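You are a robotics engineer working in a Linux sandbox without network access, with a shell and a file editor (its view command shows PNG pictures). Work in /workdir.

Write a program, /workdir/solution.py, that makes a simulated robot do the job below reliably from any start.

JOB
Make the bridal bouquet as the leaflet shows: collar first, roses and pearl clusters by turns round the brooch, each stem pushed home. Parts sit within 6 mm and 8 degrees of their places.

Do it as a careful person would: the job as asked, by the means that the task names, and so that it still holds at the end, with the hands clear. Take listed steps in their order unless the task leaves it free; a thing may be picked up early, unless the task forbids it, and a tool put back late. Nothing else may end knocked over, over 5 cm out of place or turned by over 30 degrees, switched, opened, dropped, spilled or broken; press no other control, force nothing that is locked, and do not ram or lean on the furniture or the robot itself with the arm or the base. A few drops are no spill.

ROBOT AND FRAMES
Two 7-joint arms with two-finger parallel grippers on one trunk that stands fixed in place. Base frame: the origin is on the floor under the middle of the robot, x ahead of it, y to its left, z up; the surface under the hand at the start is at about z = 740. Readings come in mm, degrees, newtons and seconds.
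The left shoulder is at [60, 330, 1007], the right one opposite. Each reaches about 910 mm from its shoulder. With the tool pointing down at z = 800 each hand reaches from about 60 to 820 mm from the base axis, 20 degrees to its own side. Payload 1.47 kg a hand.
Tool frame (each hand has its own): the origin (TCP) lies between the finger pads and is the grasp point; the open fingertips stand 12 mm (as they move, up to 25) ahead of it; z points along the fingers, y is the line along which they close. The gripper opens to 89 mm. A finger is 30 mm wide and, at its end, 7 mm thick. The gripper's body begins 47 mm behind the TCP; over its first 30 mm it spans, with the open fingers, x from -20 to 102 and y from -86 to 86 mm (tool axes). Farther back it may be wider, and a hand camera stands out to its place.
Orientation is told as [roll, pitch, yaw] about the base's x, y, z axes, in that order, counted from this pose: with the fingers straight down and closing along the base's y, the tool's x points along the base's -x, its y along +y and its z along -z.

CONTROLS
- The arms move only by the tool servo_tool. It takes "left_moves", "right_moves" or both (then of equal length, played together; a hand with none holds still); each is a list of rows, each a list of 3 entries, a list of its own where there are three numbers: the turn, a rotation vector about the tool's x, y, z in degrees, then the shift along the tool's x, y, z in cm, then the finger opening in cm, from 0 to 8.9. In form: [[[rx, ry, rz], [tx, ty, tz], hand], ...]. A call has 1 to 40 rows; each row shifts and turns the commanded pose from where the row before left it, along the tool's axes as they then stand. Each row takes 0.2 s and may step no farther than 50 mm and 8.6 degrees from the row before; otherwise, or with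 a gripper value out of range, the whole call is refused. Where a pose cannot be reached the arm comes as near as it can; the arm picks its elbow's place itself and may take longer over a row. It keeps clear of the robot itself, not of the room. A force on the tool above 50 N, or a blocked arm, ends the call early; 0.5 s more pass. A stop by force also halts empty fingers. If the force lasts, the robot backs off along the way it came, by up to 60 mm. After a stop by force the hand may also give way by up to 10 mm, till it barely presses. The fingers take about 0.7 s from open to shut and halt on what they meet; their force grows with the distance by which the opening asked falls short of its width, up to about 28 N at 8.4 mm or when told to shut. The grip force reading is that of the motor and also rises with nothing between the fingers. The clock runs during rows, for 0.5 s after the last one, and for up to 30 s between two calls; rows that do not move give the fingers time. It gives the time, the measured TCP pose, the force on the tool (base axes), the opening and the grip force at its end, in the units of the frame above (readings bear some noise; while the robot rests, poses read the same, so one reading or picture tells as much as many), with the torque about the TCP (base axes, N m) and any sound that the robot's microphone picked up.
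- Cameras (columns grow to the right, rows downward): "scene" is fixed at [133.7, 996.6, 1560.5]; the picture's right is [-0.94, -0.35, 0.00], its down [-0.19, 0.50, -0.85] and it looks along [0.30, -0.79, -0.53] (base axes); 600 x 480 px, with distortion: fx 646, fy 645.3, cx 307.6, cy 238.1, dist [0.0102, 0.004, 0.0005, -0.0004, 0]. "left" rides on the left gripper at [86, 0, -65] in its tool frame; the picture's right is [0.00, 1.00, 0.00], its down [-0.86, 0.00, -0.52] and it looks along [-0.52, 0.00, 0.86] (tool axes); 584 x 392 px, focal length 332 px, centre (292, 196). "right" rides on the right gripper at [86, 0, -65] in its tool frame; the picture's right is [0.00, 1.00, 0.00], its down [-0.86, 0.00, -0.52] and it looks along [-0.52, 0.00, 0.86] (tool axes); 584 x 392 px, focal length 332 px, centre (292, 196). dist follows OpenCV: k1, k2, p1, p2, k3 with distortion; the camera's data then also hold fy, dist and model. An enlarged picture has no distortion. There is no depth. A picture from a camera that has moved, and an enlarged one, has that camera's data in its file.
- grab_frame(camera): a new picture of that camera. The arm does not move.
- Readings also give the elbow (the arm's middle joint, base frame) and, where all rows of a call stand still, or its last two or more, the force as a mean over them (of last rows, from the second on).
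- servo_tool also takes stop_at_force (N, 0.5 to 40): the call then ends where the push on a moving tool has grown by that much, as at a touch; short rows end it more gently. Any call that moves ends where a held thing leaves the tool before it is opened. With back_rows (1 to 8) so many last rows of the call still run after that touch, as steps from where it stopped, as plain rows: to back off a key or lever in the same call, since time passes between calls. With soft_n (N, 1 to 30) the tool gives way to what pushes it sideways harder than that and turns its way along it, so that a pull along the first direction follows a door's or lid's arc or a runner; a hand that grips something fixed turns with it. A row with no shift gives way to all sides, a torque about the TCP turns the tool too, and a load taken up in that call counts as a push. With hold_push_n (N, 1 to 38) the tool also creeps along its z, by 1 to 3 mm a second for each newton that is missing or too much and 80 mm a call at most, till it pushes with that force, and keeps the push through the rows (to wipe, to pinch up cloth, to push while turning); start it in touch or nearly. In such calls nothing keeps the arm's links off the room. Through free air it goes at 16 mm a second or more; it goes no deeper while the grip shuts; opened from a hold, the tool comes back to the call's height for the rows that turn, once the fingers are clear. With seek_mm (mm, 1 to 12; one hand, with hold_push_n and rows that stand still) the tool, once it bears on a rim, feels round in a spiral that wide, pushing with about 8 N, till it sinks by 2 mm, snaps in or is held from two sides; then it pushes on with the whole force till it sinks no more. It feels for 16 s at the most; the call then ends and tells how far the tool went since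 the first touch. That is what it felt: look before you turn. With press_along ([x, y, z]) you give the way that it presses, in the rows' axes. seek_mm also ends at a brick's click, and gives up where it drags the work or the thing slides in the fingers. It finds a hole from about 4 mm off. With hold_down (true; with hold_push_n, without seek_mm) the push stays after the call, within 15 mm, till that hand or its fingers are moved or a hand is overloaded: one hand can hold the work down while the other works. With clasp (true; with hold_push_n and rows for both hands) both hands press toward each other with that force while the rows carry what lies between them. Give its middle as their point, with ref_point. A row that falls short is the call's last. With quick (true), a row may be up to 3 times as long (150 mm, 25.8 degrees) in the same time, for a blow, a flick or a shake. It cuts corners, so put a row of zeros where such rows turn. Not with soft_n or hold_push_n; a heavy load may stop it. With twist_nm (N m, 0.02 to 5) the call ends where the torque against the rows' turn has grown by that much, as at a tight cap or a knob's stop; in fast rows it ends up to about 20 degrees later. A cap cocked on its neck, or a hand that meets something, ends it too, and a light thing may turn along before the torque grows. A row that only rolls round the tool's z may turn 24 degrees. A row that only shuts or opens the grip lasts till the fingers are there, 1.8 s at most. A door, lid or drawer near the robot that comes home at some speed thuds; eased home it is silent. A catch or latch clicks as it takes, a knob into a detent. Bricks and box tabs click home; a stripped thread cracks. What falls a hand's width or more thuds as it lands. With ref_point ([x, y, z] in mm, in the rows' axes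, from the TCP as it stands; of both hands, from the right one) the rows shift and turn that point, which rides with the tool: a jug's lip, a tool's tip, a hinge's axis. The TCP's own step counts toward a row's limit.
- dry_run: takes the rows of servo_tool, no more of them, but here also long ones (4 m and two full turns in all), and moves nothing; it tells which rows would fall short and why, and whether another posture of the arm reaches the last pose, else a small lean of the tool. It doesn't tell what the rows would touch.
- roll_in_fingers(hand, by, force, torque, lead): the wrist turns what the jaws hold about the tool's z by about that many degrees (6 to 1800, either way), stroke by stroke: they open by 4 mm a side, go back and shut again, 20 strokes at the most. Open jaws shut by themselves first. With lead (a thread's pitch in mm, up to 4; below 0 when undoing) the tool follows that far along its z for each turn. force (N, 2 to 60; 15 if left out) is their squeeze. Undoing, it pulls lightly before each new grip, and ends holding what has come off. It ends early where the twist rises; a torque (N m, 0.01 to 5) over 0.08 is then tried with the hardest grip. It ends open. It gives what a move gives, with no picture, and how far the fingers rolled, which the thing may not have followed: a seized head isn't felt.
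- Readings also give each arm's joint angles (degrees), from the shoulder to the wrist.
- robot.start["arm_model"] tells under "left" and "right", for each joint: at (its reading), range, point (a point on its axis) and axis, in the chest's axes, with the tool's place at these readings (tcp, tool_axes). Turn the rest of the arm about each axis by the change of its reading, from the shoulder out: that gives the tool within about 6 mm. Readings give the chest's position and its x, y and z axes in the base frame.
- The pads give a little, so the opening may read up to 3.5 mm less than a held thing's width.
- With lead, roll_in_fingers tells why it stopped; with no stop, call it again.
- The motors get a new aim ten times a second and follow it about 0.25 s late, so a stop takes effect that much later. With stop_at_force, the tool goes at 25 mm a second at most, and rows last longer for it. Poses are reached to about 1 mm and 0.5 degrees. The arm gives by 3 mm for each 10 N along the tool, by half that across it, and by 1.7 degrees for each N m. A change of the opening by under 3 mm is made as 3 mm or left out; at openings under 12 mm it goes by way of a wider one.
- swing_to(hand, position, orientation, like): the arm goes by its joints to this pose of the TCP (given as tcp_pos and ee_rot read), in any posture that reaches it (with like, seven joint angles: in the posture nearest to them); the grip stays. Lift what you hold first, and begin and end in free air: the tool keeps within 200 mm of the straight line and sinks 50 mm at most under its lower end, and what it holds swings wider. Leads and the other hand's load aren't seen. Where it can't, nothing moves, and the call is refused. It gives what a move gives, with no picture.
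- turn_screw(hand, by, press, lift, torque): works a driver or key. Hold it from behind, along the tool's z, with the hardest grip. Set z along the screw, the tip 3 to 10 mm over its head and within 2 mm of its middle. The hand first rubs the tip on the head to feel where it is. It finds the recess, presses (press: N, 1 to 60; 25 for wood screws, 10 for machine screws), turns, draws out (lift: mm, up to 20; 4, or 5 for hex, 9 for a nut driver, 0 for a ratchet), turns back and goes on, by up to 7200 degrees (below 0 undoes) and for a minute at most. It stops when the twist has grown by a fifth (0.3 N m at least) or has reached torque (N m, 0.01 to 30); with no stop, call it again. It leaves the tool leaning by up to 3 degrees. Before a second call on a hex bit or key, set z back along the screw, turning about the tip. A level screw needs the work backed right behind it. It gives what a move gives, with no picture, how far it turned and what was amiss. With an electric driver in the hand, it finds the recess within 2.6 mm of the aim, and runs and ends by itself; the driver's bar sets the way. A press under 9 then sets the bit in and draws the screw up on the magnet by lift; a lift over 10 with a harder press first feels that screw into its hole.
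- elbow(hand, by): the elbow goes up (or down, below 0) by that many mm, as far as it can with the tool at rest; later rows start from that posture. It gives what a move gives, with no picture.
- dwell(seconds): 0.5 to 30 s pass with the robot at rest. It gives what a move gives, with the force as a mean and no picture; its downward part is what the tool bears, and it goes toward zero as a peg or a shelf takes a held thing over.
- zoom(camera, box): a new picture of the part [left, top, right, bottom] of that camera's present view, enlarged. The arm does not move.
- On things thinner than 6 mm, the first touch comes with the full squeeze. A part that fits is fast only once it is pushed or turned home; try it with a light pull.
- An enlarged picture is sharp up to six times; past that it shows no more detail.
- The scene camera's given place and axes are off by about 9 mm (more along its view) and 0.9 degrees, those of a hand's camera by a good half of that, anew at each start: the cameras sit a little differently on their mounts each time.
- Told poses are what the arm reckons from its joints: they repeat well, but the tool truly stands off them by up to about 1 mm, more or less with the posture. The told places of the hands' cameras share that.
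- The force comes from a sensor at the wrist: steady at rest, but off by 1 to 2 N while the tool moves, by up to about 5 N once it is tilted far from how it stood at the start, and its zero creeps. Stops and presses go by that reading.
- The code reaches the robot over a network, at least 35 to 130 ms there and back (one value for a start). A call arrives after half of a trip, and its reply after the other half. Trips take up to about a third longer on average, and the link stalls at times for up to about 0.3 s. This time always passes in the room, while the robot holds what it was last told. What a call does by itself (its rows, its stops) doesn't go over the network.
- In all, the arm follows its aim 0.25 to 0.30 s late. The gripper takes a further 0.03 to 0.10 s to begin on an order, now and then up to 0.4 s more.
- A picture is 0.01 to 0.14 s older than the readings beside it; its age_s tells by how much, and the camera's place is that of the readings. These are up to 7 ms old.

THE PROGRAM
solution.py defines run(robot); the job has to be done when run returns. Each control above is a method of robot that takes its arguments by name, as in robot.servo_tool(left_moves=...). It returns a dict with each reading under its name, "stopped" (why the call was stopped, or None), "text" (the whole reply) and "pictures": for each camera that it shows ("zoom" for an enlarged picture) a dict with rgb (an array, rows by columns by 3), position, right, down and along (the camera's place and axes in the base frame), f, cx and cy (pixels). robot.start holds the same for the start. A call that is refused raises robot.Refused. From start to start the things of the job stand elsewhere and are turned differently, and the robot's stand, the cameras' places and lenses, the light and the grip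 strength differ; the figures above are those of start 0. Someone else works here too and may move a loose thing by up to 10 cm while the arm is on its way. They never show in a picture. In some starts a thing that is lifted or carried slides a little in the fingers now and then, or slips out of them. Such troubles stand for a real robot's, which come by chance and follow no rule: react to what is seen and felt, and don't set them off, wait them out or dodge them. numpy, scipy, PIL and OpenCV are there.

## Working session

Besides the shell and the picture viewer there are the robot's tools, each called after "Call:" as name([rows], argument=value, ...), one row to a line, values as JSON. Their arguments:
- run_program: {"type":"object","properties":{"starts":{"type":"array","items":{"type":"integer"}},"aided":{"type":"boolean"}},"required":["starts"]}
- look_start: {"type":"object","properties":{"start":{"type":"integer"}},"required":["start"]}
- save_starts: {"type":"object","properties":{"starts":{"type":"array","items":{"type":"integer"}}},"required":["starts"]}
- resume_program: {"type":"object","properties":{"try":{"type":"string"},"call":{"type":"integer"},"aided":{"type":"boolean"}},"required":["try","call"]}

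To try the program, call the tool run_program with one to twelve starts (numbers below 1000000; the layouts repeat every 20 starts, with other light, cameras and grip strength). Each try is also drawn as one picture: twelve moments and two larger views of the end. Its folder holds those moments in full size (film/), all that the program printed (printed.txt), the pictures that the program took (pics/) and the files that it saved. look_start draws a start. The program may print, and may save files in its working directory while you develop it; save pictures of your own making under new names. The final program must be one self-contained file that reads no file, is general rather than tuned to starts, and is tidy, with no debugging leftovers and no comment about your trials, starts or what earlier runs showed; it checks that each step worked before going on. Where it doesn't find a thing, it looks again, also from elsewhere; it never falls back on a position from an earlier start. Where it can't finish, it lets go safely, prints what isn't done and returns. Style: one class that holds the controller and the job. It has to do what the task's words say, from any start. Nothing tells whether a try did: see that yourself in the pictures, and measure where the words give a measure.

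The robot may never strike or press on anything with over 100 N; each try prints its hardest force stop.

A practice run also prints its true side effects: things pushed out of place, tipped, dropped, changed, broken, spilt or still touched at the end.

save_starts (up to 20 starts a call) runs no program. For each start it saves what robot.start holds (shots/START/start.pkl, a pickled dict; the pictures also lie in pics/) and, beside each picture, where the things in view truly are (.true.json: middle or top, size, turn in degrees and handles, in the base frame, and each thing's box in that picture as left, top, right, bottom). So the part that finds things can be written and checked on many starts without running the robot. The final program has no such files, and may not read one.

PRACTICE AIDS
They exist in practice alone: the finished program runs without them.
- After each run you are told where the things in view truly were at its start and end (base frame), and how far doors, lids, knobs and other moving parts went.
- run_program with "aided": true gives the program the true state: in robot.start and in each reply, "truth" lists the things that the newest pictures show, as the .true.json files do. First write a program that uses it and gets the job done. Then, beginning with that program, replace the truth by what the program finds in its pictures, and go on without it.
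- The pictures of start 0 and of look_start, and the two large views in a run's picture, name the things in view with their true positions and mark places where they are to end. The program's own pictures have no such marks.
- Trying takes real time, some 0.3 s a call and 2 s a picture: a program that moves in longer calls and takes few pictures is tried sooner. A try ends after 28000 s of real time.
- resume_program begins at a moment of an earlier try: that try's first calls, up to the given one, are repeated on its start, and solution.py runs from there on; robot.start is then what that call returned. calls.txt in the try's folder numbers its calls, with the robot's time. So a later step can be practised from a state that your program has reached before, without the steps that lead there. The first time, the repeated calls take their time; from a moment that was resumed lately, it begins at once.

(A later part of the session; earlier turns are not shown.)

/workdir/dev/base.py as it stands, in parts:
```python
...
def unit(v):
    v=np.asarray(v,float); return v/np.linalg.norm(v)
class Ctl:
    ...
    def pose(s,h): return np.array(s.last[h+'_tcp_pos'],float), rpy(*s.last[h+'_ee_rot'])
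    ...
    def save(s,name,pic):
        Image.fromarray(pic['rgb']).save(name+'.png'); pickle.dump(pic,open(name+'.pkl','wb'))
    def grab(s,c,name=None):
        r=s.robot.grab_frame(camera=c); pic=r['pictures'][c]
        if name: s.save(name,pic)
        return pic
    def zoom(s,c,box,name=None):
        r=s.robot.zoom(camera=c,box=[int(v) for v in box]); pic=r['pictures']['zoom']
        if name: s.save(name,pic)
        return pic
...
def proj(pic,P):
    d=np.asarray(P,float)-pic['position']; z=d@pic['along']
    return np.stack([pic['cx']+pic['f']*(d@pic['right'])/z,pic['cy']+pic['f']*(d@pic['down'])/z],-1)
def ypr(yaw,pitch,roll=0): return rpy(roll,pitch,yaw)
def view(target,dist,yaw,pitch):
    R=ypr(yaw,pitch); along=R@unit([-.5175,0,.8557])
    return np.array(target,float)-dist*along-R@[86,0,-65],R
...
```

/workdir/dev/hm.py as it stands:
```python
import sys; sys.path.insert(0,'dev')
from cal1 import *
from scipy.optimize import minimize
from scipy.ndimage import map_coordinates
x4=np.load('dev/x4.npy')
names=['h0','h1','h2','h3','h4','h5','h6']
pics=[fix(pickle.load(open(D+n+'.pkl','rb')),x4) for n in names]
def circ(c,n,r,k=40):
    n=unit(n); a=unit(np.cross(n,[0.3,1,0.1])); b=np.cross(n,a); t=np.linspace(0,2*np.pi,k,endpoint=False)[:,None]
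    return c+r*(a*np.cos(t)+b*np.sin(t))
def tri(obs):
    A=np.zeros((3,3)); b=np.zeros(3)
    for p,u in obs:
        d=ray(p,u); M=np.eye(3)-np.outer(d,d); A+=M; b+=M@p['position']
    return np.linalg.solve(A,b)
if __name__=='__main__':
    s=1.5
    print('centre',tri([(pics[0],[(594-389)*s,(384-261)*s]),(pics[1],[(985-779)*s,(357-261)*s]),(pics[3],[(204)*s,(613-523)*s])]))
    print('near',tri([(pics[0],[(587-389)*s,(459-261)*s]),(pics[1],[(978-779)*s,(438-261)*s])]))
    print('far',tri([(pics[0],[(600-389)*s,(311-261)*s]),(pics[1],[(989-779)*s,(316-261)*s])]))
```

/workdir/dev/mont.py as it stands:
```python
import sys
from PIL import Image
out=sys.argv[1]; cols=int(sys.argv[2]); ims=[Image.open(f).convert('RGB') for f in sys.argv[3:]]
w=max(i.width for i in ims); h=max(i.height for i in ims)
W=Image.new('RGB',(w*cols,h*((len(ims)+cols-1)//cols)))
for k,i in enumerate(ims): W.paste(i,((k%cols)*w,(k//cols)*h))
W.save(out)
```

View /workdir/pics/m.png

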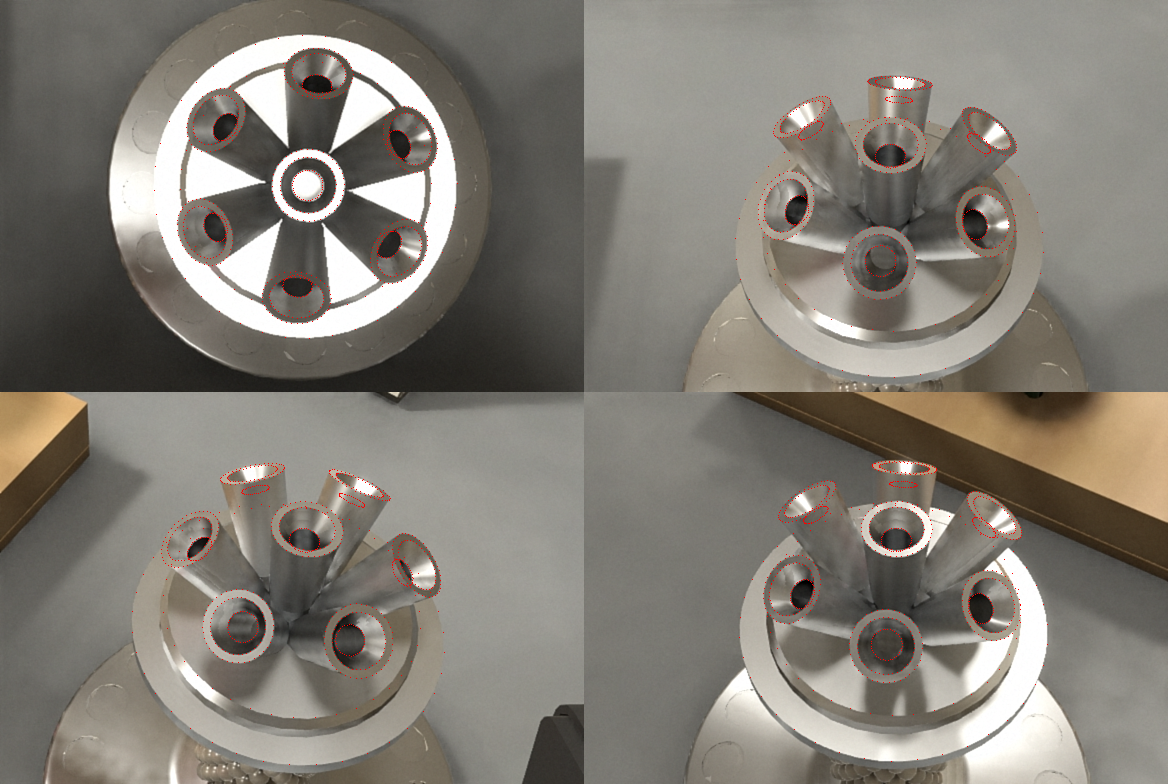

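```bash
cd /workdir; cat > dev/kin.py <<'EOF'
import numpy as np
from scipy.spatial.transform import Rotation as Rot
class Arm:
    def __init__(s,start,hand):
        m=start['arm_model'][hand]; A=np.array(start['chest axes']).T; c=np.array(start['chest position'])
        s.q0=np.array(m['at']); s.lo,s.hi=np.array(m['range']).T
        s.pt=np.array(m['point'])@A.T+c; ax=np.array(m['axis'])@A.T; s.ax=ax/np.linalg.norm(ax,axis=1,keepdims=True)
        s.tcp=A@m['tcp']+c; s.R=Rot.from_matrix(A@np.array(m['tool_axes']).T).as_matrix()
        s.K=np.array([np.cross(np.eye(3),a) for a in s.ax])
    def fk(s,q):
        n=len(q); R=np.tile(np.eye(3),(n,1,1)); t=np.zeros((n,3)); P=np.empty((n,7,3)); A=np.empty((n,7,3))
        d=np.radians(q-s.q0)
        for j in range(7):
            P[:,j]=R@s.pt[j]+t; A[:,j]=R@s.ax[j]
            R=R@(np.eye(3)+np.sin(d[:,j,None,None])*s.K[j]+(1-np.cos(d[:,j,None,None]))*(s.K[j]@s.K[j]))
            t=P[:,j]-R@s.pt[j]
        return R@s.tcp+t,R@s.R,P,A
    def ik(s,p,R,q,it=30,pull=0.0,ref=None):
        q=q.copy()
        for i in range(it):
            c,Q,P,A=s.fk(q)
            e=np.c_[(p-c)/300,Rot.from_matrix(R@Q.transpose(0,2,1)).as_rotvec()]
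            J=np.concatenate([np.cross(A,c[:,None]-P)/300,A],2).transpose(0,2,1)
            Ji=J.transpose(0,2,1)@np.linalg.inv(J@J.transpose(0,2,1)+2e-3*np.eye(6))
            dq=(Ji@e[...,None])[...,0]
            if pull and i<it-5:
                g=np.zeros_like(q); g[:,2]=-np.radians(q[:,2])*pull
                dq+=g-(Ji@(J@g[...,None]))[...,0]
            dq/=np.maximum(1,np.abs(dq).max(1,keepdims=True)/.4)
            q+=np.degrees(dq); q[:,:6]=np.clip(q[:,:6],s.lo[:6],s.hi[:6])
        q[:,6]=(q[:,6]+180)%360-180
        return q,np.linalg.norm(e,axis=1)*300
EOF
cat > dev/r1.py <<'EOF'
import sys; sys.path.insert(0,'dev')
from base import *; from kin import *
st=pickle.load(open('shots/0/start.pkl','rb'))
np.set_printoptions(linewidth=200,suppress=True)
for h in ('right','left'):
  a=Arm(st,h)
  for H in [(598,-107),(565,-83),(527,-262),(375,-50),(384,-161),(500,-133)]:
    out=[]
    for az in range(0,360,30):
        e=np.array([np.cos(np.radians(az)),np.sin(np.radians(az)),0]); n=e*np.sin(np.radians(36))+[0,0,np.cos(np.radians(36))]
        best=None
        lean=np.arange(36,-20,-4)
        # tool in meridian plane, lean outward
        R=np.array([ypr(az,l) for l in lean]); p=np.array([*H,823])+n*115+0*lean[:,None]
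        sh=a.pt[0]; b=np.degrees(np.arctan2(H[1]-sh[1],H[0]-sh[0]))*a.ax[0][2]
        q,err=a.ik(p,R,np.tile([b,0,0,100,0,80,0.],(len(p),1)),pull=.2)
        ok=(err<1)&(q[:,3]<155)&(q[:,3]>35)
        out.append(str(36-lean[ok][0]) if ok.any() else '-')
    print(h,H,' '.join('%3s'%o for o in out))
EOF
python3 dev/r1.py
```

```text
right (598, -107)  24  28  20   0   0   0   0   0   0   0   0  12
right (565, -83)  20  24  16   0   0   0   0   0   0   0   0   4
right (527, -262)   0   0   0   0   0   0  16  12   0   0   0   0
right (375, -50)   0   0   0   0   0   0   8  24  24   0   0   0
right (384, -161)   0   0   0   0   0   0  36  36  32   0   0   0
right (500, -133)   0   4   0   0   0   0   4  16   0   0   0   0
left (598, -107)  52  48   0   0   0   0   0   0  44  48  52  52
left (565, -83)  40  28   0   0   0   0   0   0  12  36  40  40
left (527, -262)   -   -   0   0   0   0   0   -   -   -   -   -
left (375, -50)   0   0   0   0  12   0   0   0   0   0   4   4
left (384, -161)  12   0   0   0   0   0   0   0   4  24  28  24
left (500, -133)  32  12   0   0   0   0   0   0  16  36  40  40
```

```bash
cd /workdir; cat > dev/mot.py <<'EOF'
def axis_of(az,t=36):
    a,t=np.radians([az,t]); return np.array([np.cos(a)*np.sin(t),np.sin(a)*np.sin(t),np.cos(t)])
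class M(Ctl):
    def __init__(s,robot):
        super().__init__(robot); s.arm={h:Arm(robot.start if 'arm_model' in robot.start else START,h) for h in('left','right')}
        s.cmd={h:s.pose(h) for h in s.arm}
    def q(s,h): return np.array(s.last[h+'_joint angles'])
    def send(s,h,way,step=45,turn=8,still=0,**kw):
        rows=s.rows(h,way,step,turn,start=s.cmd[h]) if way else []
        rows+=[[[0,0,0],[0,0,0],s.grip[h]/10]]*still
        for i in range(0,len(rows),40):
            s.last=s.robot.servo_tool(**{h+'_moves':rows[i:i+40]},**kw)
            if s.last['stopped'] or 'reach' in s.last['text']:
                print('  STOP',s.last['stopped'],[l for l in s.last['text'].split('\n') if 'reach' in l]); s.cmd[h]=s.pose(h); return False
        if way: s.cmd[h]=(np.array(way[-1][0],float),way[-1][1])
        if 'hold_push_n' in kw or 'soft_n' in kw: s.cmd[h]=s.pose(h)
        return True
    def line(s,h,p,R=None,**kw): return s.send(h,[(p,s.cmd[h][1] if R is None else R)],**kw)
    def solve(s,h,p,R):
        a=s.arm[h]; sh=a.pt[0]; w=np.array(p)-247*R[:,2]; b=np.degrees(np.arctan2(w[1]-sh[1],w[0]-sh[0]))*a.ax[0][2]
        q,e=a.ik(np.array([p],float),R[None],np.array([[b,0,0,100,0,80,0.]]),pull=.2); return q[0],e[0]
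    def joint(s,h,p,R):
        q1,e=s.solve(h,p,R); q0=s.q(h); a=s.arm[h]
        q1[6]=np.clip(q1[6],-174,174)
        n=int(np.abs(q1-q0).max()/6)+1
        c,Q,_,_=a.fk(q0+(q1-q0)*(np.arange(1,n+1)/n)[:,None])
        way=list(zip(c,Q)); way[-1]=(np.array(p,float),R)
        ok=s.send(h,way); s.rep(h,'joint'); print('     plan',np.round(q1),round(e,1),'minz',c[:,2].min().round()); return ok
    def rep(s,h,t=''):
        P,R=s.pose(h); L=s.last
        extra={k:v for k,v in L.items() if 'sound' in k or 'heard' in k or 'mean' in k}
        print(t,'t',L['time_s'],'p',P,'d',np.round(P-s.cmd[h][0],1),np.round(Rot.from_matrix(R@s.cmd[h][1].T).as_rotvec(degrees=True),1),'F',L[h+'_wrist_force'],'w',L[h+'_gripper_width'],L[h+'_gripper_force'],np.round(s.q(h)) if t=='joint' else '',extra or '')
    def jaws(s,h,g): s.grip[h]=g; s.send(h,[],still=1); s.rep(h,'jaws')
    def shot(s,h,target,size,name):
        cam=s.last_cam(h); u=proj(cam,target); z=(np.array(target)-cam['position'])@cam['along']; r=cam['f']*size/2/z
        pic=s.zoom(h,[max(0,u[0]-r*1.49),max(0,u[1]-r),min(584,u[0]+r*1.49),min(392,u[1]+r)])
        pic=dict(pic); pic['tcp'],pic['R']=s.pose(h); s.save(name,pic); return pic
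    def truth(s,*names):
        r=s.robot.grab_frame(camera='scene')
        for t in r.get('truth',[]):
            if any(n in t['name'] for n in names): print('   T',t['name'],t['centre'],t['yaw'],t['tilt'],t['foot_top_z'])
EOF
cat > dev/e3.py <<'EOF'
def run(robot):
    np.set_printoptions(suppress=True,precision=2)
    c=M(robot); h='right'
    H=np.array([417.6,-116.5,823.3])
    # observer
    p,R=view([418,-116,880],420,100,95); c.joint('left',p,R)
    c.joint(h,[437.5,-403,880],ypr(-20,0)); c.grip[h]=80
    c.line(h,[437.5,-403,783],step=20); c.rep(h); c.jaws(h,0); c.grab(h,'cg')
    c.line(h,[437.5,-403,950],step=20); c.rep(h)
    c.line(h,[H[0],H[1],950],ypr(-20,0)); c.rep(h); c.shot('left',[418,-116,920],220,'c1')
    c.line(h,[H[0],H[1],875],step=10); c.rep(h)
    for z in np.arange(872,857,-1.):
        ok=c.line(h,[H[0],H[1],z],still=2); c.rep(h)
        if c.last['right_wrist_force'][2]>32 or not ok: break
    print(c.last['text'])
    c.shot('left',[418,-116,860],160,'c2')
    c.jaws(h,75); c.line(h,[H[0],H[1],980]); c.truth('collar','holder'); c.shot('left',[418,-116,840],130,'c3')
    # rose
    c.joint(h,[395,22,920],ypr(-90,0)); c.grip[h]=60
    c.line(h,[395,22,828],step=20); c.rep(h); c.jaws(h,0); c.shot(h,[395,22,790],90,'r0')
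    c.line(h,[395,22,950],step=10); c.rep(h); c.shot(h,[395,22,910],90,'r1');  c.shot('left',[395,22,930],130,'r2')
    n=axis_of(-5.65); R=ypr(-5.65-90,0); R=Rot.from_rotvec(unit(np.cross([0,0,1],n))*np.radians(36)).as_matrix()@R
    L=828-746
    c.joint(h,H+n*(35+L+10)+[0,0,40],R); c.line(h,H+n*(35+L+5),step=10,still=2); c.rep(h)
    c.shot(h,H+n*40,50,'r3'); c.shot('left',H+n*70,130,'r4')
    for d in np.arange(0,34,1.5):
        ok=c.line(h,H+n*(35+L-d),still=2); c.rep(h,'%.1f'%d)
        if np.dot(c.last['right_wrist_force'],n)>32 or not ok: break
    print(c.last['text'])
    c.shot('left',H+n*50,130,'r5'); c.truth('rose','holder')
    c.jaws(h,55); c.line(h,c.cmd[h][0]+n*80); c.truth('rose','holder'); c.shot('left',H+n*50,130,'r6')
EOF
cat dev/base.py dev/kin.py dev/mot.py dev/e3.py > solution.py
```

```text
(no output)
```

Call:
run_program(starts=[4], aided=true)

```text
start 4: the program ran to its end; ended at 88 s after 69 calls; force stops 0; side effects: none; picture: runs/004_start4/film.png
truly, at the start (base frame, mm): bouquet holder middle [418.0, -116.0, 799.0], turned -66.0 degrees; pearl collar middle [438.0, -403.0, 761.0], turned -178.0 degrees; satin rose middle [396.0, 152.0, 788.0], turned -91.0 degrees; pearl cluster middle [320.0, 87.0, 791.0], turned -91.0 degrees; satin rose middle [395.0, 22.0, 788.0], turned -91.0 degrees; pearl cluster middle [395.0, 87.0, 791.0], turned -91.0 degrees; satin rose middle [320.0, 21.0, 788.0], turned -91.0 degrees; pearl cluster middle [321.0, 153.0, 791.0], turned -91.0 degrees; diamond brooch middle [474.0, 85.0, 797.0], turned -91.0 degrees; stem stand middle [397.0, 87.0, 753.0], turned -91.0 degrees; collar stand middle [458.0, -347.0, 745.0], turned -102.0 degrees; bouquet leaflet middle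 [704.0, 105.0, 873.0], turned -98.0 degrees
truly, at the end (base frame, mm): bouquet holder middle [418.0, -116.0, 799.0], turned -66.0 degrees; pearl collar middle [418.0, -117.0, 839.0], turned 178.0 degrees; satin rose middle [396.0, 152.0, 788.0], turned -91.0 degrees; pearl cluster middle [320.0, 87.0, 791.0], turned -91.0 degrees; satin rose middle [452.0, -120.0, 868.0], turned -97.0 degrees; pearl cluster middle [395.0, 87.0, 791.0], turned -91.0 degrees; satin rose middle [320.0, 21.0, 788.0], turned -91.0 degrees; pearl cluster middle [321.0, 153.0, 791.0], turned -91.0 degrees; diamond brooch middle [474.0, 85.0, 797.0], turned -91.0 degrees; stem stand middle [397.0, 87.0, 753.0], turned -91.0 degrees; collar stand middle [458.0, -347.0, 745.0], turned -102.0 degrees; bouquet leaflet middle [704.0, 105.0, 873.0], turned -98.0 degrees
ce': [4.75, -1.37, 7.31]}
27.0 t 80.7 p [ 473.9 -122.3  902.1] d [ 3.7 -0.6  6. ] [ 0.2 -0.4 -0.3] F [5.7, -0.9, 8.9] w 37.8 24.8  {'left_mean force': [0.27, -2.16, -1.54], 'right_mean force': [5.65, -0.98, 8.85]}
28.5 t 81.9 p [ 474.  -122.2  902. ] d [ 4.6 -0.6  7.1] [ 0.1 -0.4 -0.2] F [6.4, -1.8, 10.6] w 37.8 24.2  {'left_mean force': [0.28, -2.2, -1.48], 'right_mean force': [6.35, -1.79, 10.51]}
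30.0 t 83.1 p [ 473.9 -122.4  902. ] d [ 5.4 -0.9  8.3] [ 0.1 -0.5 -0.3] F [7.2, -1.4, 12.1] w 37.8 25.1  {'left_mean force': [0.29, -2.19, -1.48], 'right_mean force': [7.17, -1.41, 12.08]}
31.5 t 84.3 p [ 473.9 -122.4  901.9] d [ 6.3 -1.   9.4] [ 0.2 -0.6 -0.3] F [8.7, -1.6, 15.4] w 37.8 25.1  {'left_mean force': [0.27, -2.21, -1.48], 'right_mean force': [8.59, -1.78, 15.41]}
33.0 t 85.5 p [ 473.9 -122.1  901.9] d [ 7.2 -0.7 10.6] [ 0.1 -0.6 -0.3] F [9.2, -2.7, 17.3] w 37.8 25.0  {'left_mean force': [0.29, -2.19, -1.5], 'right_mean force': [9.17, -2.68, 17.16]}
time_s: 85.5
left_tcp_pos: [364.3, 184.6, 985.4]
left_ee_rot: [179.1, 85.1, -80.8]
left_wrist_force: [0.1, -2.2, -1.7]
left_mean force: [0.29, -2.19, -1.5]
left_ft_torque: [-0.22, -0.08, 0.18]
left_gripper_width: 89.0
left_gripper_force: 0.0
left_joint angles: [46.6, -15.9, -69.0, 159.5, 75.3, 86.5, -151.1]
left_elbow: [53.0, 409.0, 1294.1]
right_tcp_pos: [473.9, -122.1, 901.9]
right_ee_rot: [-35.4, 0.2, -95.9]
right_wrist_force: [9.2, -2.7, 17.3]
right_mean force: [9.17, -2.68, 17.16]
right_ft_torque: [0.03, 0.22, 0.0]
right_gripper_width: 37.8
right_gripper_force: 25.0
right_joint angles: [17.9, 28.6, 1.3, 89.9, 13.8, 94.0, -67.9]
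right_elbow: [236.8, -271.9, 1238.9]
right joints allow a turn about the tool's z of: [280.0, -110.0]
chest position: [0.2, 0.1, 1007.0]
chest axes: [[1.0, 0.0, 0.0], [0.0, 1.0, 0.0], [0.0, 0.0, 1.0]]
   T bouquet holder [418.0, -116.0, 799.0] -66.0 0 [740.0, 858.0]
   T satin rose [396.0, 152.0, 788.0] -91.0 2 [745.0, 830.0]
   T satin rose [451.0, -120.0, 868.0] -97.0 36 [824.0, 913.0]
   T satin rose [320.0, 21.0, 788.0] -91.0 2 [745.0, 830.0]
jaws t 87.2 p [ 473.7 -122.   902. ] d [ 7.  -0.6 10.7] [ 0.  -0.6 -0.3] F [0.6, -0.7, 0.1] w 55.0 0.0  {'left_mean force': [0.27, -2.18, -1.48], 'right_mean force': [0.6, -0.78, 0.36]}
   T bouquet holder [418.0, -116.0, 799.0] -66.0 0 [740.0, 858.0]
   T satin rose [396.0, 152.0, 788.0] -91.0 2 [745.0, 830.0]
   T satin rose [452.0, -120.0, 868.0] -97.0 39 [823.0, 912.0]
   T satin rose [320.0, 21.0, 788.0] -91.0 2 [745.0, 830.0]
```

```bash
cd /workdir/runs/004_start4; sed "s/{'left_mean.*//" printed.txt | grep -v '^left_\|^right_\|^chest' | cut -c1-170 | head -70; python3 ../../dev/mont.py ../../pics/m2.png 4 cg.png c1.png c2.png c3.png r0.png r1.png r2.png r3.png r4.png r5.png r6.png; python3 -c "
from PIL import Image
i=Image.open('../../pics/m2.png'); i.resize((i.width*3//4,i.height*3//4)).save('../../pics/m2.png')"
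```

```text
joint t 6.4 p [364.  184.5 985.2] d [-1.1  0.4  0. ] [0.1 0.2 0.1] F [0.0, -2.3, -2.0] w 89.0 0.1 [  46.  -16.  -69.  160.   75.   86. -151.] 
     plan [ -12.   -5.  -11.  159.   80.   99. -154.] 0.0 minz 979.0
joint t 9.4 p [ 437.2 -403.9  879.7] d [-0.3 -0.9 -0.3] [-0.1 -0.1  0.3] F [-0.1, -0.2, -0.1] w 89.0 0.1 [  46.  -16.  -56.  142.  -18.   49. -157.] 
     plan [ -10.   -9.   -1.  142.   -0.   47. -171.] 0.0 minz 880.0
 t 11.1 p [ 437.  -404.2  782.6] d [-0.5 -1.2 -0.4] [-0.1  0.   0.1] F [0.0, 0.1, 0.5] w 80.0 0.0  
jaws t 12.9 p [ 437.  -403.6  783.1] d [-0.5 -0.6  0.1] [-0.1  0.   0.1] F [0.0, 0.1, 0.4] w 58.9 24.6  
 t 15.4 p [ 437.7 -403.2  950.7] d [ 0.2 -0.2  0.7] [-0.1  0.   0.1] F [0.0, 0.1, -0.4] w 58.9 24.4  
 t 18.2 p [ 417.3 -117.4  951.1] d [-0.3 -0.9  1.1] [-0.1  0.   0.1] F [-0.4, 0.0, -0.3] w 58.9 25.0  
 t 20.6 p [ 417.9 -117.4  875.6] d [ 0.3 -0.9  0.6] [0.  0.  0.1] F [-0.2, 1.4, 0.3] w 58.2 24.0  
 t 22.6 p [ 417.9 -117.5  872. ] d [ 0.3 -1.   0. ] [-0.1  0.   0.1] F [-0.3, 0.8, -0.4] w 58.2 23.7  
 t 23.9 p [ 417.5 -117.1  871. ] d [-0.1 -0.6  0. ] [-0.1  0.   0.1] F [-0.5, 0.0, 0.3] w 58.2 24.1  
 t 25.1 p [ 417.4 -116.8  869.7] d [-0.2 -0.3 -0.3] [-0.1  0.   0.1] F [0.0, 0.0, 0.2] w 58.2 24.8  
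 t 26.2 p [ 417.4 -116.7  869.7] d [-0.2 -0.2  0.7] [-0.1  0.   0.1] F [0.2, 0.1, 0.3] w 58.2 24.1  
 t 27.4 p [ 417.7 -116.8  868.7] d [ 0.1 -0.3  0.7] [-0.1  0.   0.1] F [-0.2, 0.2, 0.0] w 58.2 24.1  
 t 28.6 p [ 417.5 -117.   867.3] d [-0.1 -0.5  0.3] [-0.1  0.   0.1] F [-0.2, 0.1, 0.2] w 58.2 24.3  
 t 29.9 p [ 417.5 -116.8  866.4] d [-0.1 -0.3  0.4] [-0.1  0.   0.1] F [-0.2, 0.1, -0.2] w 58.2 23.6  
 t 31.1 p [ 417.6 -117.   865.1] d [ 0.  -0.5  0.1] [-0.1  0.   0.1] F [-0.3, 0.0, 0.0] w 58.2 23.9  
 t 32.2 p [ 417.5 -117.   864.2] d [-0.1 -0.5  0.2] [-0.1  0.   0.1] F [-0.3, 0.0, 0.0] w 58.2 23.8  
 t 33.5 p [ 417.6 -117.   862.9] d [ 0.  -0.5 -0.1] [-0.1  0.   0.1] F [-0.1, -0.3, -0.1] w 58.2 24.0  
 t 34.6 p [ 417.6 -117.   863. ] d [ 0.  -0.5  1. ] [-0.1  0.   0.1] F [-0.1, -0.2, -0.2] w 58.2 24.0  
 t 35.8 p [ 417.6 -116.7  861.9] d [ 0.  -0.2  0.9] [-0.1  0.   0.1] F [0.1, 0.5, 0.0] w 58.2 24.4  
 t 37.0 p [ 417.7 -116.8  861.1] d [ 0.1 -0.3  1.1] [-0.1 -0.1  0.1] F [-0.8, 0.1, 2.1] w 58.2 23.9  
 t 38.2 p [ 417.7 -116.8  860.9] d [ 0.1 -0.3  1.9] [-0.1 -0.1  0.1] F [-0.7, 0.0, 2.8] w 58.2 24.1  
 t 39.4 p [ 417.8 -116.7  860.9] d [ 0.2 -0.2  2.9] [-0.1 -0.1  0.1] F [-1.6, -0.7, 5.1] w 58.2 23.8  
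time_s: 39.4
right joints allow a turn about the tool's z of: [300.0, -40.0]
jaws t 41.0 p [ 417.7 -116.8  860.9] d [ 0.1 -0.3  2.9] [-0.1  0.   0.1] F [-0.2, -0.1, 0.3] w 74.2 0.0  
   T bouquet holder [418.0, -116.0, 799.0] -66.0 0 [740.0, 858.0]
   T pearl collar [418.0, -117.0, 839.0] 178.0 0 [828.0, 850.0]
   T collar stand [458.0, -347.0, 745.0] -102.0 0 [740.0, 750.0]
joint t 46.1 p [395.2  22.2 920.8] d [0.2 0.2 0.8] [-0.1 -0.3  0.1] F [0.1, 0.0, 0.3] w 74.2 0.1 [ 37.   6.  10. 118.  -2.  56. -43.] 
     plan [ 46.   6.   0. 118.   0.  56. -44.] 0.0 minz 920.0
 t 47.7 p [395.5  22.4 829.1] d [0.5 0.4 1.1] [-0.1 -0.2  0.2] F [0.0, 0.1, 0.3] w 59.5 0.0  
jaws t 49.5 p [395.3  22.1 828.7] d [0.3 0.1 0.7] [-0.1 -0.3  0.2] F [0.0, 0.0, 0.3] w 37.8 24.8  
 t 52.9 p [395.2  22.  950.9] d [0.2 0.  0.9] [-0.1 -0.3  0.2] F [-0.2, -0.2, -0.2] w 37.8 24.9  
joint t 55.5 p [ 491.6 -123.3  967.6] d [-0.3  0.5  1.6] [-0.  -0.1 -0.1] F [0.5, -0.5, -0.2] w 37.8 24.8 [ 17.  30.   1.  77.  14. 106. -66.] 
     plan [ 18.  30.   0.  77.  14. 106. -66.] 0.0 minz 950.0
 t 57.5 p [ 488.7 -123.7  923.3] d [-0.3 -0.1  1.3] [-0.  -0.1 -0.1] F [0.5, -0.2, 0.0] w 37.8 24.8  
0.0 t 59.1 p [ 485.5 -123.   918.9] d [-0.5  0.3  0.9] [-0.  -0.1 -0.1] F [0.5, -0.4, 0.0] w 37.8 24.8  
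1.5 t 60.3 p [ 485.5 -123.2  917.6] d [ 0.3 -0.   0.9] [-0.  -0.1 -0.1] F [0.3, -0.4, 0.2] w 37.8 24.4  
3.0 t 61.5 p [ 484.3 -123.   917. ] d [0.  0.1 1.5] [-0.  -0.1 -0.1] F [0.4, -0.3, 0.2] w 37.8 24.8  
4.5 t 62.7 p [ 483.7 -123.2  915.3] d [ 0.3 -0.2  1. ] [-0.  -0.1 -0.1] F [0.5, -0.2, 0.1] w 37.8 24.5  
6.0 t 63.9 p [ 482.9 -122.9  914.4] d [0.4 0.  1.3] [ 0.1 -0.3 -0.2] F [2.0, 0.4, 0.2] w 37.8 24.5  
7.5 t 65.1 p [ 481.9 -122.7  912.7] d [0.3 0.1 0.8] [ 0.2 -0.2 -0.3] F [1.5, 1.3, 0.3] w 37.8 25.2  
9.0 t 66.3 p [ 481.1 -122.4  911.5] d [0.3 0.3 0.8] [ 0.1 -0.2 -0.2] F [0.7, 0.2, 0.1] w 37.8 25.3  
10.5 t 67.5 p [ 480.4 -122.7  910.3] d [ 0.5 -0.   0.8] [ 0.2 -0.2 -0.3] F [0.7, 1.2, 0.0] w 37.8 24.7  
12.0 t 68.7 p [ 479.4 -122.5  909.4] d [0.4 0.1 1.2] [ 0.1 -0.3 -0.2] F [1.5, 0.0, -0.6] w 37.8 24.4  
13.5 t 69.9 p [ 478.9 -122.3  908.1] d [0.8 0.2 1.1] [-0.  -0.2 -0.1] F [0.7, 0.3, -0.2] w 37.8 24.7  
15.0 t 71.1 p [ 477.5 -122.2  906.5] d [0.2 0.2 0.7] [-0.  -0.2 -0.1] F [0.6, -0.2, -0.3] w 37.8 24.4  
16.5 t 72.3 p [ 476.8 -122.6  905.5] d [ 0.4 -0.3  0.9] [ 0.1 -0.2 -0.3] F [0.8, 1.0, -0.3] w 37.8 24.9  
18.0 t 73.5 p [ 475.7 -122.3  904.3] d [ 0.2 -0.1  0.9] [-0.  -0.2 -0.1] F [0.8, -0.3, -0.4] w 37.8 24.8  
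19.5 t 74.7 p [ 475.  -122.1  903.4] d [0.4 0.  1.2] [-0.  -0.2 -0.1] F [0.6, -0.1, -0.2] w 37.8 24.8  
21.0 t 75.9 p [ 474.1 -122.1  902.2] d [ 0.3 -0.   1.2] [-0.  -0.3 -0.1] F [2.2, -0.7, 1.1] w 37.8 24.9  
22.5 t 77.1 p [ 474.1 -122.1  902.1] d [ 1.2 -0.1  2.3] [-0.  -0.3 -0.1] F [3.1, -1.1, 3.8] w 37.8 24.6  
24.0 t 78.3 p [ 474.  -122.3  902.1] d [ 2.  -0.4  3.6] [ 0.1 -0.3 -0.2] F [4.2, -0.5, 5.6] w 37.8 25.0  
25.5 t 79.5 p [ 474.  -122.1  902.1] d [ 2.9 -0.3  4.8] [ 0.1 -0.3 -0.2] F [4.7, -1.4, 7.2] w 37.8 24.7  
27.0 t 80.7 p [ 473.9 -122.3  902.1] d [ 3.7 -0.6  6. ] [ 0.2 -0.4 -0.3] F [5.7, -0.9, 8.9] w 37.8 24.8  
28.5 t 81.9 p [ 474.  -122.2  902. ] d [ 4.6 -0.6  7.1] [ 0.1 -0.4 -0.2] F [6.4, -1.8, 10.6] w 37.8 24.2  
30.0 t 83.1 p [ 473.9 -122.4  902. ] d [ 5.4 -0.9  8.3] [ 0.1 -0.5 -0.3] F [7.2, -1.4, 12.1] w 37.8 25.1  
31.5 t 84.3 p [ 473.9 -122.4  901.9] d [ 6.3 -1.   9.4] [ 0.2 -0.6 -0.3] F [8.7, -1.6, 15.4] w 37.8 25.1  
33.0 t 85.5 p [ 473.9 -122.1  901.9] d [ 7.2 -0.7 10.6] [ 0.1 -0.6 -0.3] F [9.2, -2.7, 17.3] w 37.8 25.0  
time_s: 85.5
right joints allow a turn about the tool's z of: [280.0, -110.0]
   T bouquet holder [418.0, -116.0, 799.0] -66.0 0 [740.0, 858.0]
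   T satin rose [396.0, 152.0, 788.0] -91.0 2 [745.0, 830.0]
   T satin rose [451.0, -120.0, 868.0] -97.0 36 [824.0, 913.0]
   T satin rose [320.0, 21.0, 788.0] -91.0 2 [745.0, 830.0]
jaws t 87.2 p [ 473.7 -122.   902. ] d [ 7.  -0.6 10.7] [ 0.  -0.6 -0.3] F [0.6, -0.7, 0.1] w 55.0 0.0  
   T bouquet holder [418.0, -116.0, 799.0] -66.0 0 [740.0, 858.0]
   T satin rose [396.0, 152.0, 788.0] -91.0 2 [745.0, 830.0]
```

View /workdir/pics/m2.png

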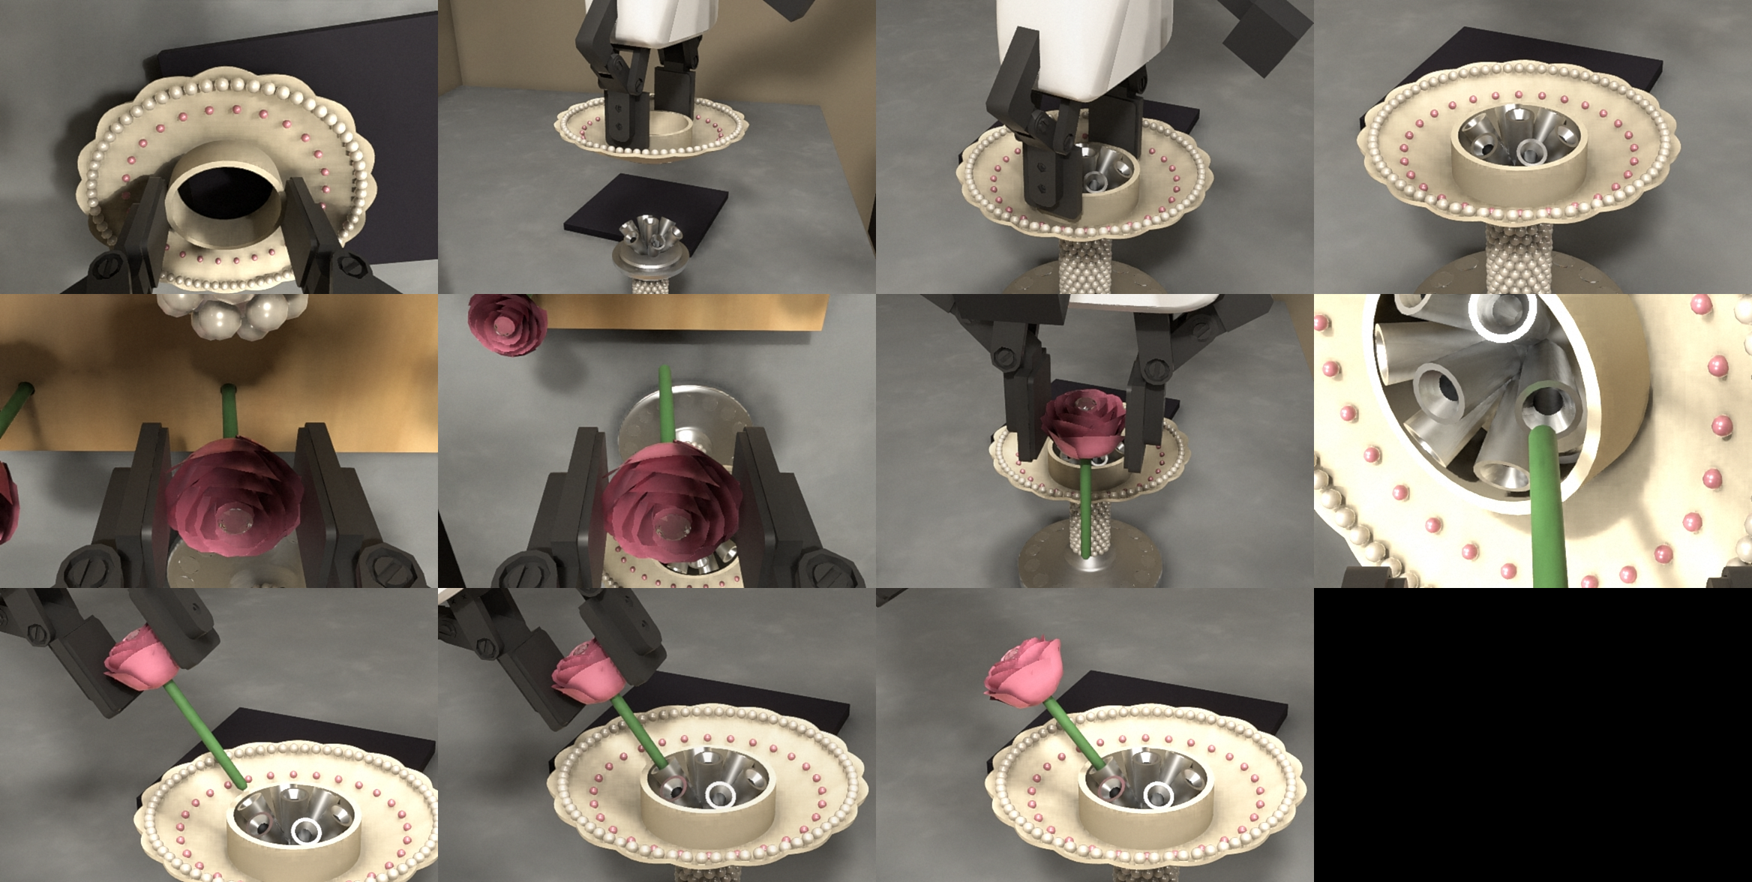

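View /workdir/runs/004_start4/film.png

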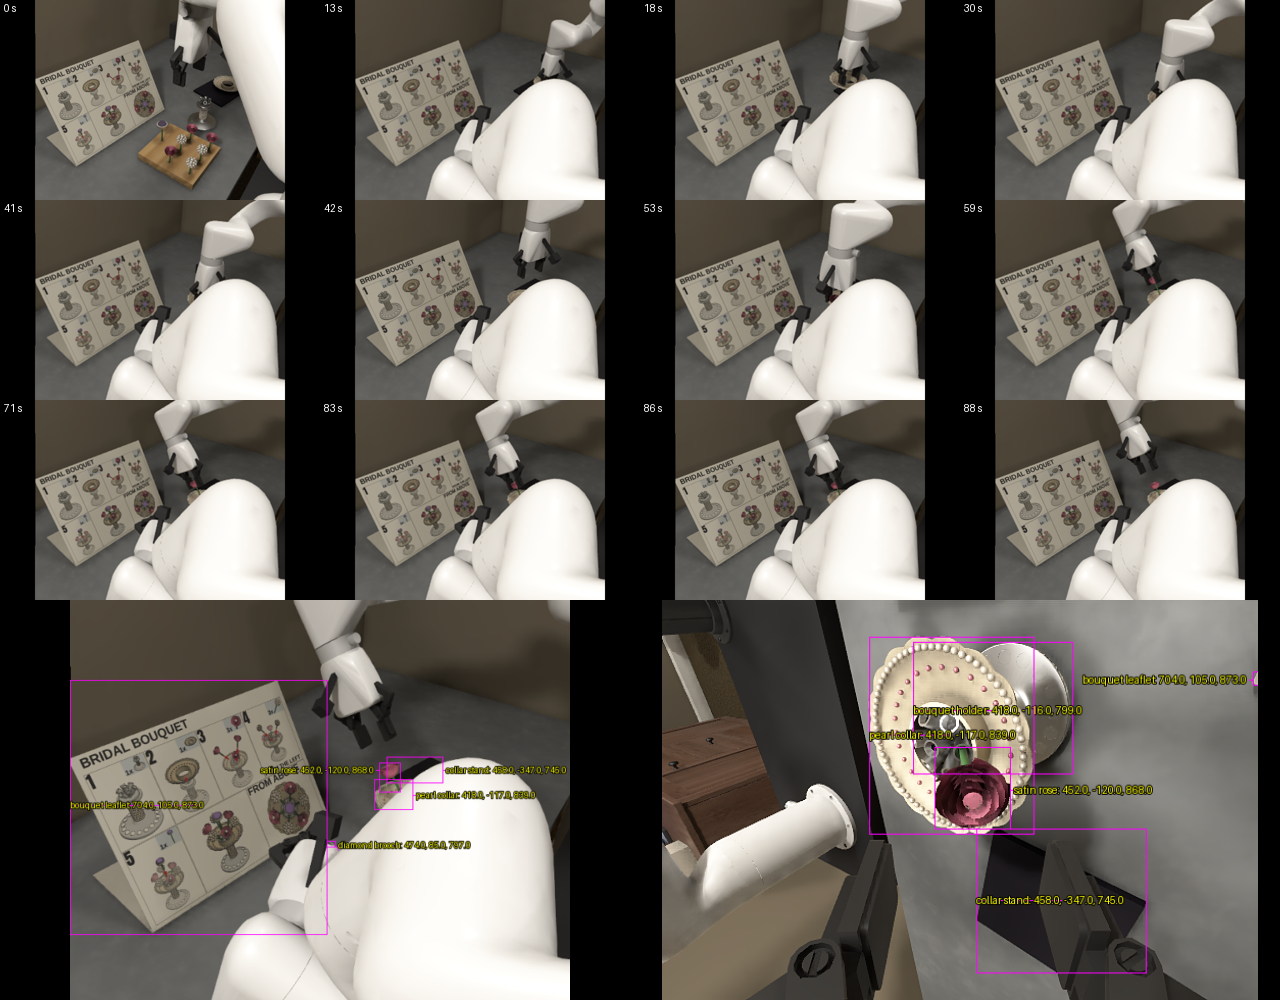

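```bash
cd /workdir; cat runs/004_start4/calls.txt | tail -14 | tr '\n' ';'; cat > dev/hm3.py <<'EOF'
import sys; sys.path.insert(0,'dev')
from hm import *
O=np.array([417.39,-116.8,823.4])
for i,az,dx in ((1,174.35,[-.54,.28,-.38]),(3,174.35,[0,0,0]),(3,234.35,[0,0,0]),(4,174.35,[.16,0,.1]),(2,234.35,[-.32,-.75,-.24]),(5,294.35,[1.16,1.35,.42])):
    a,t=np.radians([az,36]); n=np.array([np.cos(a)*np.sin(t),np.sin(a)*np.sin(t),np.cos(t)])
    p=pics[i]; u=proj(p,O+dx+35*n); print(i,az,np.degrees(np.arccos(unit(p['position']-O-35*n)@n)).round(1))
    im=p['rgb'][int(u[1])-40:int(u[1])+40,int(u[0])-40:int(u[0])+40]; im=cv2.resize(im,None,fx=4,fy=4,interpolation=cv2.INTER_CUBIC).astype(float); im=np.clip((im-30)*2,0,255).astype(np.uint8)
    for dep,col in ((20,(255,0,0)),(27,(0,255,0))):
        for q in (proj(p,circ(O+dx+(35-dep)*n,n,2.7,16))-[int(u[0])-40,int(u[1])-40])*4: cv2.circle(im,(int(q[0]),int(q[1])),1,col,-1)
    Image.fromarray(im).save(f'pics/b{i}_{int(az)}.png')
EOF
python3 dev/hm3.py; python3 dev/mont.py pics/m.png 3 pics/b?_*.png
```

```text
56 77.1 s servo_tool;57 78.3 s servo_tool;58 79.5 s servo_tool;59 80.7 s servo_tool;60 81.9 s servo_tool;61 83.1 s servo_tool;62 84.3 s servo_tool;63 85.5 s servo_tool;64 85.6 s zoom;65 85.8 s grab_frame;66 87.2 s servo_tool;67 88.2 s servo_tool;68 88.3 s grab_frame;69 88.3 s zoom;1 174.35 5.3
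3 174.35 15.7
3 234.35 25.4
4 174.35 15.5
2 234.35 35.3
5 294.35 5.0
```

View /workdir/pics/m.png

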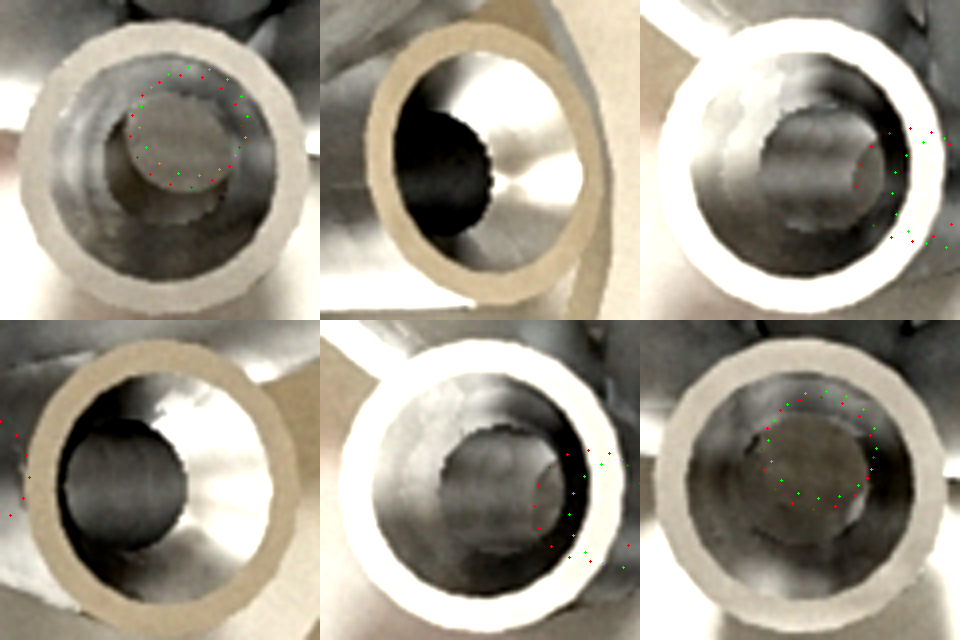

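```bash
cd /workdir; python3 -c "
import pickle
d=pickle.load(open('shots/4/start.pkl','rb'))
print('START=',{k:d[k] for k in ('arm_model','chest axes','chest position')})" > dev/st4.py
cat > dev/e4.py <<'EOF'
def run(robot):
    np.set_printoptions(suppress=True,precision=2)
    print('arm_model' in robot.start)
    c=M(robot); h='right'; c.grip[h]=0
    n=axis_of(-5.65)
    for k in range(10):
        ok=c.line(h,c.cmd[h][0]-1.5*n,still=3); c.rep(h); print([l for l in c.last['text'].split('\n') if not l.startswith(('left','right','chest','time'))])
        if np.dot(c.last['right_wrist_force'],n)>36 or not ok: break
    c.truth('holder')
    for k in range(12):
        ok=c.line(h,c.cmd[h][0]+3*n,still=2); c.rep(h)
    c.truth('rose','holder')
    c.line(h,c.pose(h)[0]-12*n,stop_at_force=5); c.rep(h); print(c.last['text'])
    c.send(h,[],still=5,hold_push_n=15); c.rep(h); print(c.last['text'])
EOF
cat dev/base.py dev/st4.py dev/kin.py dev/mot.py dev/e4.py > solution.py
```

```text
(no output)
```

Call:
resume_program(try="004_start4", call=63, aided=true)

```text
start 4: the program ran to its end; ended at 118 s after 26 calls; force stops 0; side effects: bq stem2 is still touched; picture: runs/005_start4/film.png
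truly, at the start (base frame, mm): bouquet holder middle [418.0, -116.0, 799.0], turned -66.0 degrees; pearl collar middle [438.0, -403.0, 761.0], turned -178.0 degrees; satin rose middle [396.0, 152.0, 788.0], turned -91.0 degrees; pearl cluster middle [320.0, 87.0, 791.0], turned -91.0 degrees; satin rose middle [395.0, 22.0, 788.0], turned -91.0 degrees; pearl cluster middle [395.0, 87.0, 791.0], turned -91.0 degrees; satin rose middle [320.0, 21.0, 788.0], turned -91.0 degrees; pearl cluster middle [321.0, 153.0, 791.0], turned -91.0 degrees; diamond brooch middle [474.0, 85.0, 797.0], turned -91.0 degrees; stem stand middle [397.0, 87.0, 753.0], turned -91.0 degrees; collar stand middle [458.0, -347.0, 745.0], turned -102.0 degrees; bouquet leaflet middle [704.0, 105.0, 873.0], turned -98.0 degrees
truly, at the end (base frame, mm): bouquet holder middle [415.0, -116.0, 799.0], turned -66.0 degrees; pearl collar middle [415.0, -117.0, 839.0], turned 178.0 degrees; satin rose middle [396.0, 152.0, 788.0], turned -91.0 degrees; pearl cluster middle [320.0, 87.0, 791.0], turned -91.0 degrees; satin rose middle [449.0, -120.0, 868.0], turned -98.0 degrees; pearl cluster middle [395.0, 87.0, 791.0], turned -91.0 degrees; satin rose middle [320.0, 21.0, 788.0], turned -91.0 degrees; pearl cluster middle [321.0, 153.0, 791.0], turned -91.0 degrees; diamond brooch middle [474.0, 85.0, 797.0], turned -91.0 degrees; stem stand middle [397.0, 87.0, 753.0], turned -91.0 degrees; collar stand middle [458.0, -347.0, 745.0], turned -102.0 degrees; bouquet leaflet middle [704.0, 105.0, 873.0], turned -98.0 degrees
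: [1.81, -0.77, -0.78]}
   T bouquet holder [416.0, -116.0, 799.0] -66.0 0 [740.0, 858.0]
   T satin rose [396.0, 152.0, 788.0] -91.0 2 [745.0, 830.0]
   T satin rose [459.0, -121.0, 884.0] -98.0 39 [840.0, 928.0]
   T satin rose [320.0, 21.0, 788.0] -91.0 2 [745.0, 830.0]
  STOP stopped in row 1 (right hand): the force on the tool changed by as much as was asked; the commanded pose now lies on the row's line, as far along as the tool got []
 t 115.9 p [ 469.4 -122.3  894.2] d [0. 0. 0.] [0. 0. 0.] F [2.3, -0.4, -2.6] w 38.1 24.4  
time_s: 115.9
left_tcp_pos: [364.4, 184.5, 985.3]
left_ee_rot: [179.0, 85.1, -80.9]
left_wrist_force: [0.0, -2.4, -1.3]
left_ft_torque: [-0.17, -0.08, 0.21]
left_gripper_width: 89.0
left_gripper_force: 0.1
left_joint angles: [46.6, -15.9, -69.0, 159.5, 75.3, 86.5, -151.1]
left_elbow: [53.0, 409.1, 1294.1]
right_tcp_pos: [469.4, -122.3, 894.2]
right_ee_rot: [-35.2, -0.1, -96.0]
right_wrist_force: [2.3, -0.4, -2.6]
right_ft_torque: [0.08, -0.15, -0.07]
right_gripper_width: 38.1
right_gripper_force: 24.4
right_joint angles: [17.8, 28.1, 1.9, 92.0, 13.5, 92.3, -67.7]
right_elbow: [234.9, -271.8, 1241.0]
right joints allow a turn about the tool's z of: [280.0, -160.0]
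chest position: [0.3, 0.1, 1007.0]
chest axes: [[1.0, 0.0, -0.0001], [0.0, 1.0, 0.0], [0.0001, 0.0, 1.0]]
stopped in row 1 (right hand): the force on the tool changed by as much as was asked; the commanded pose now lies on the row's line, as far along as the tool got
 t 117.5 p [ 469.  -122.3  893.9] d [0. 0. 0.] [0. 0. 0.] F [9.5, -2.2, 11.1] w 38.1 24.8  {'left_mean force': [0.14, -2.28, -1.38], 'right_mean force': [8.5, -1.96, 8.75]}
time_s: 117.5
left_tcp_pos: [364.4, 184.6, 985.3]
left_ee_rot: [179.1, 85.1, -80.9]
left_wrist_force: [0.3, -2.3, -1.4]
left_mean force: [0.14, -2.28, -1.38]
left_ft_torque: [-0.17, -0.08, 0.17]
left_gripper_width: 89.0
left_gripper_force: 0.1
left_joint angles: [46.6, -15.9, -69.0, 159.5, 75.3, 86.5, -151.1]
left_elbow: [53.0, 409.1, 1294.1]
right_tcp_pos: [469.0, -122.3, 893.9]
right_ee_rot: [-35.1, 0.3, -95.8]
right_wrist_force: [9.5, -2.2, 11.1]
right_mean force: [8.5, -1.96, 8.75]
right_ft_torque: [0.02, 0.07, 0.0]
right_gripper_width: 38.1
right_gripper_force: 24.8
right_joint angles: [17.7, 27.9, 2.0, 92.3, 13.6, 92.0, -68.1]
right_elbow: [234.1, -273.2, 1241.0]
right joints allow a turn about the tool's z of: [280.0, -160.0]
chest position: [0.3, 0.1, 1007.0]
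chest axes: [[1.0, 0.0, -0.0001], [0.0, 1.0, 0.0], [0.0001, 0.0, 1.0]]
```

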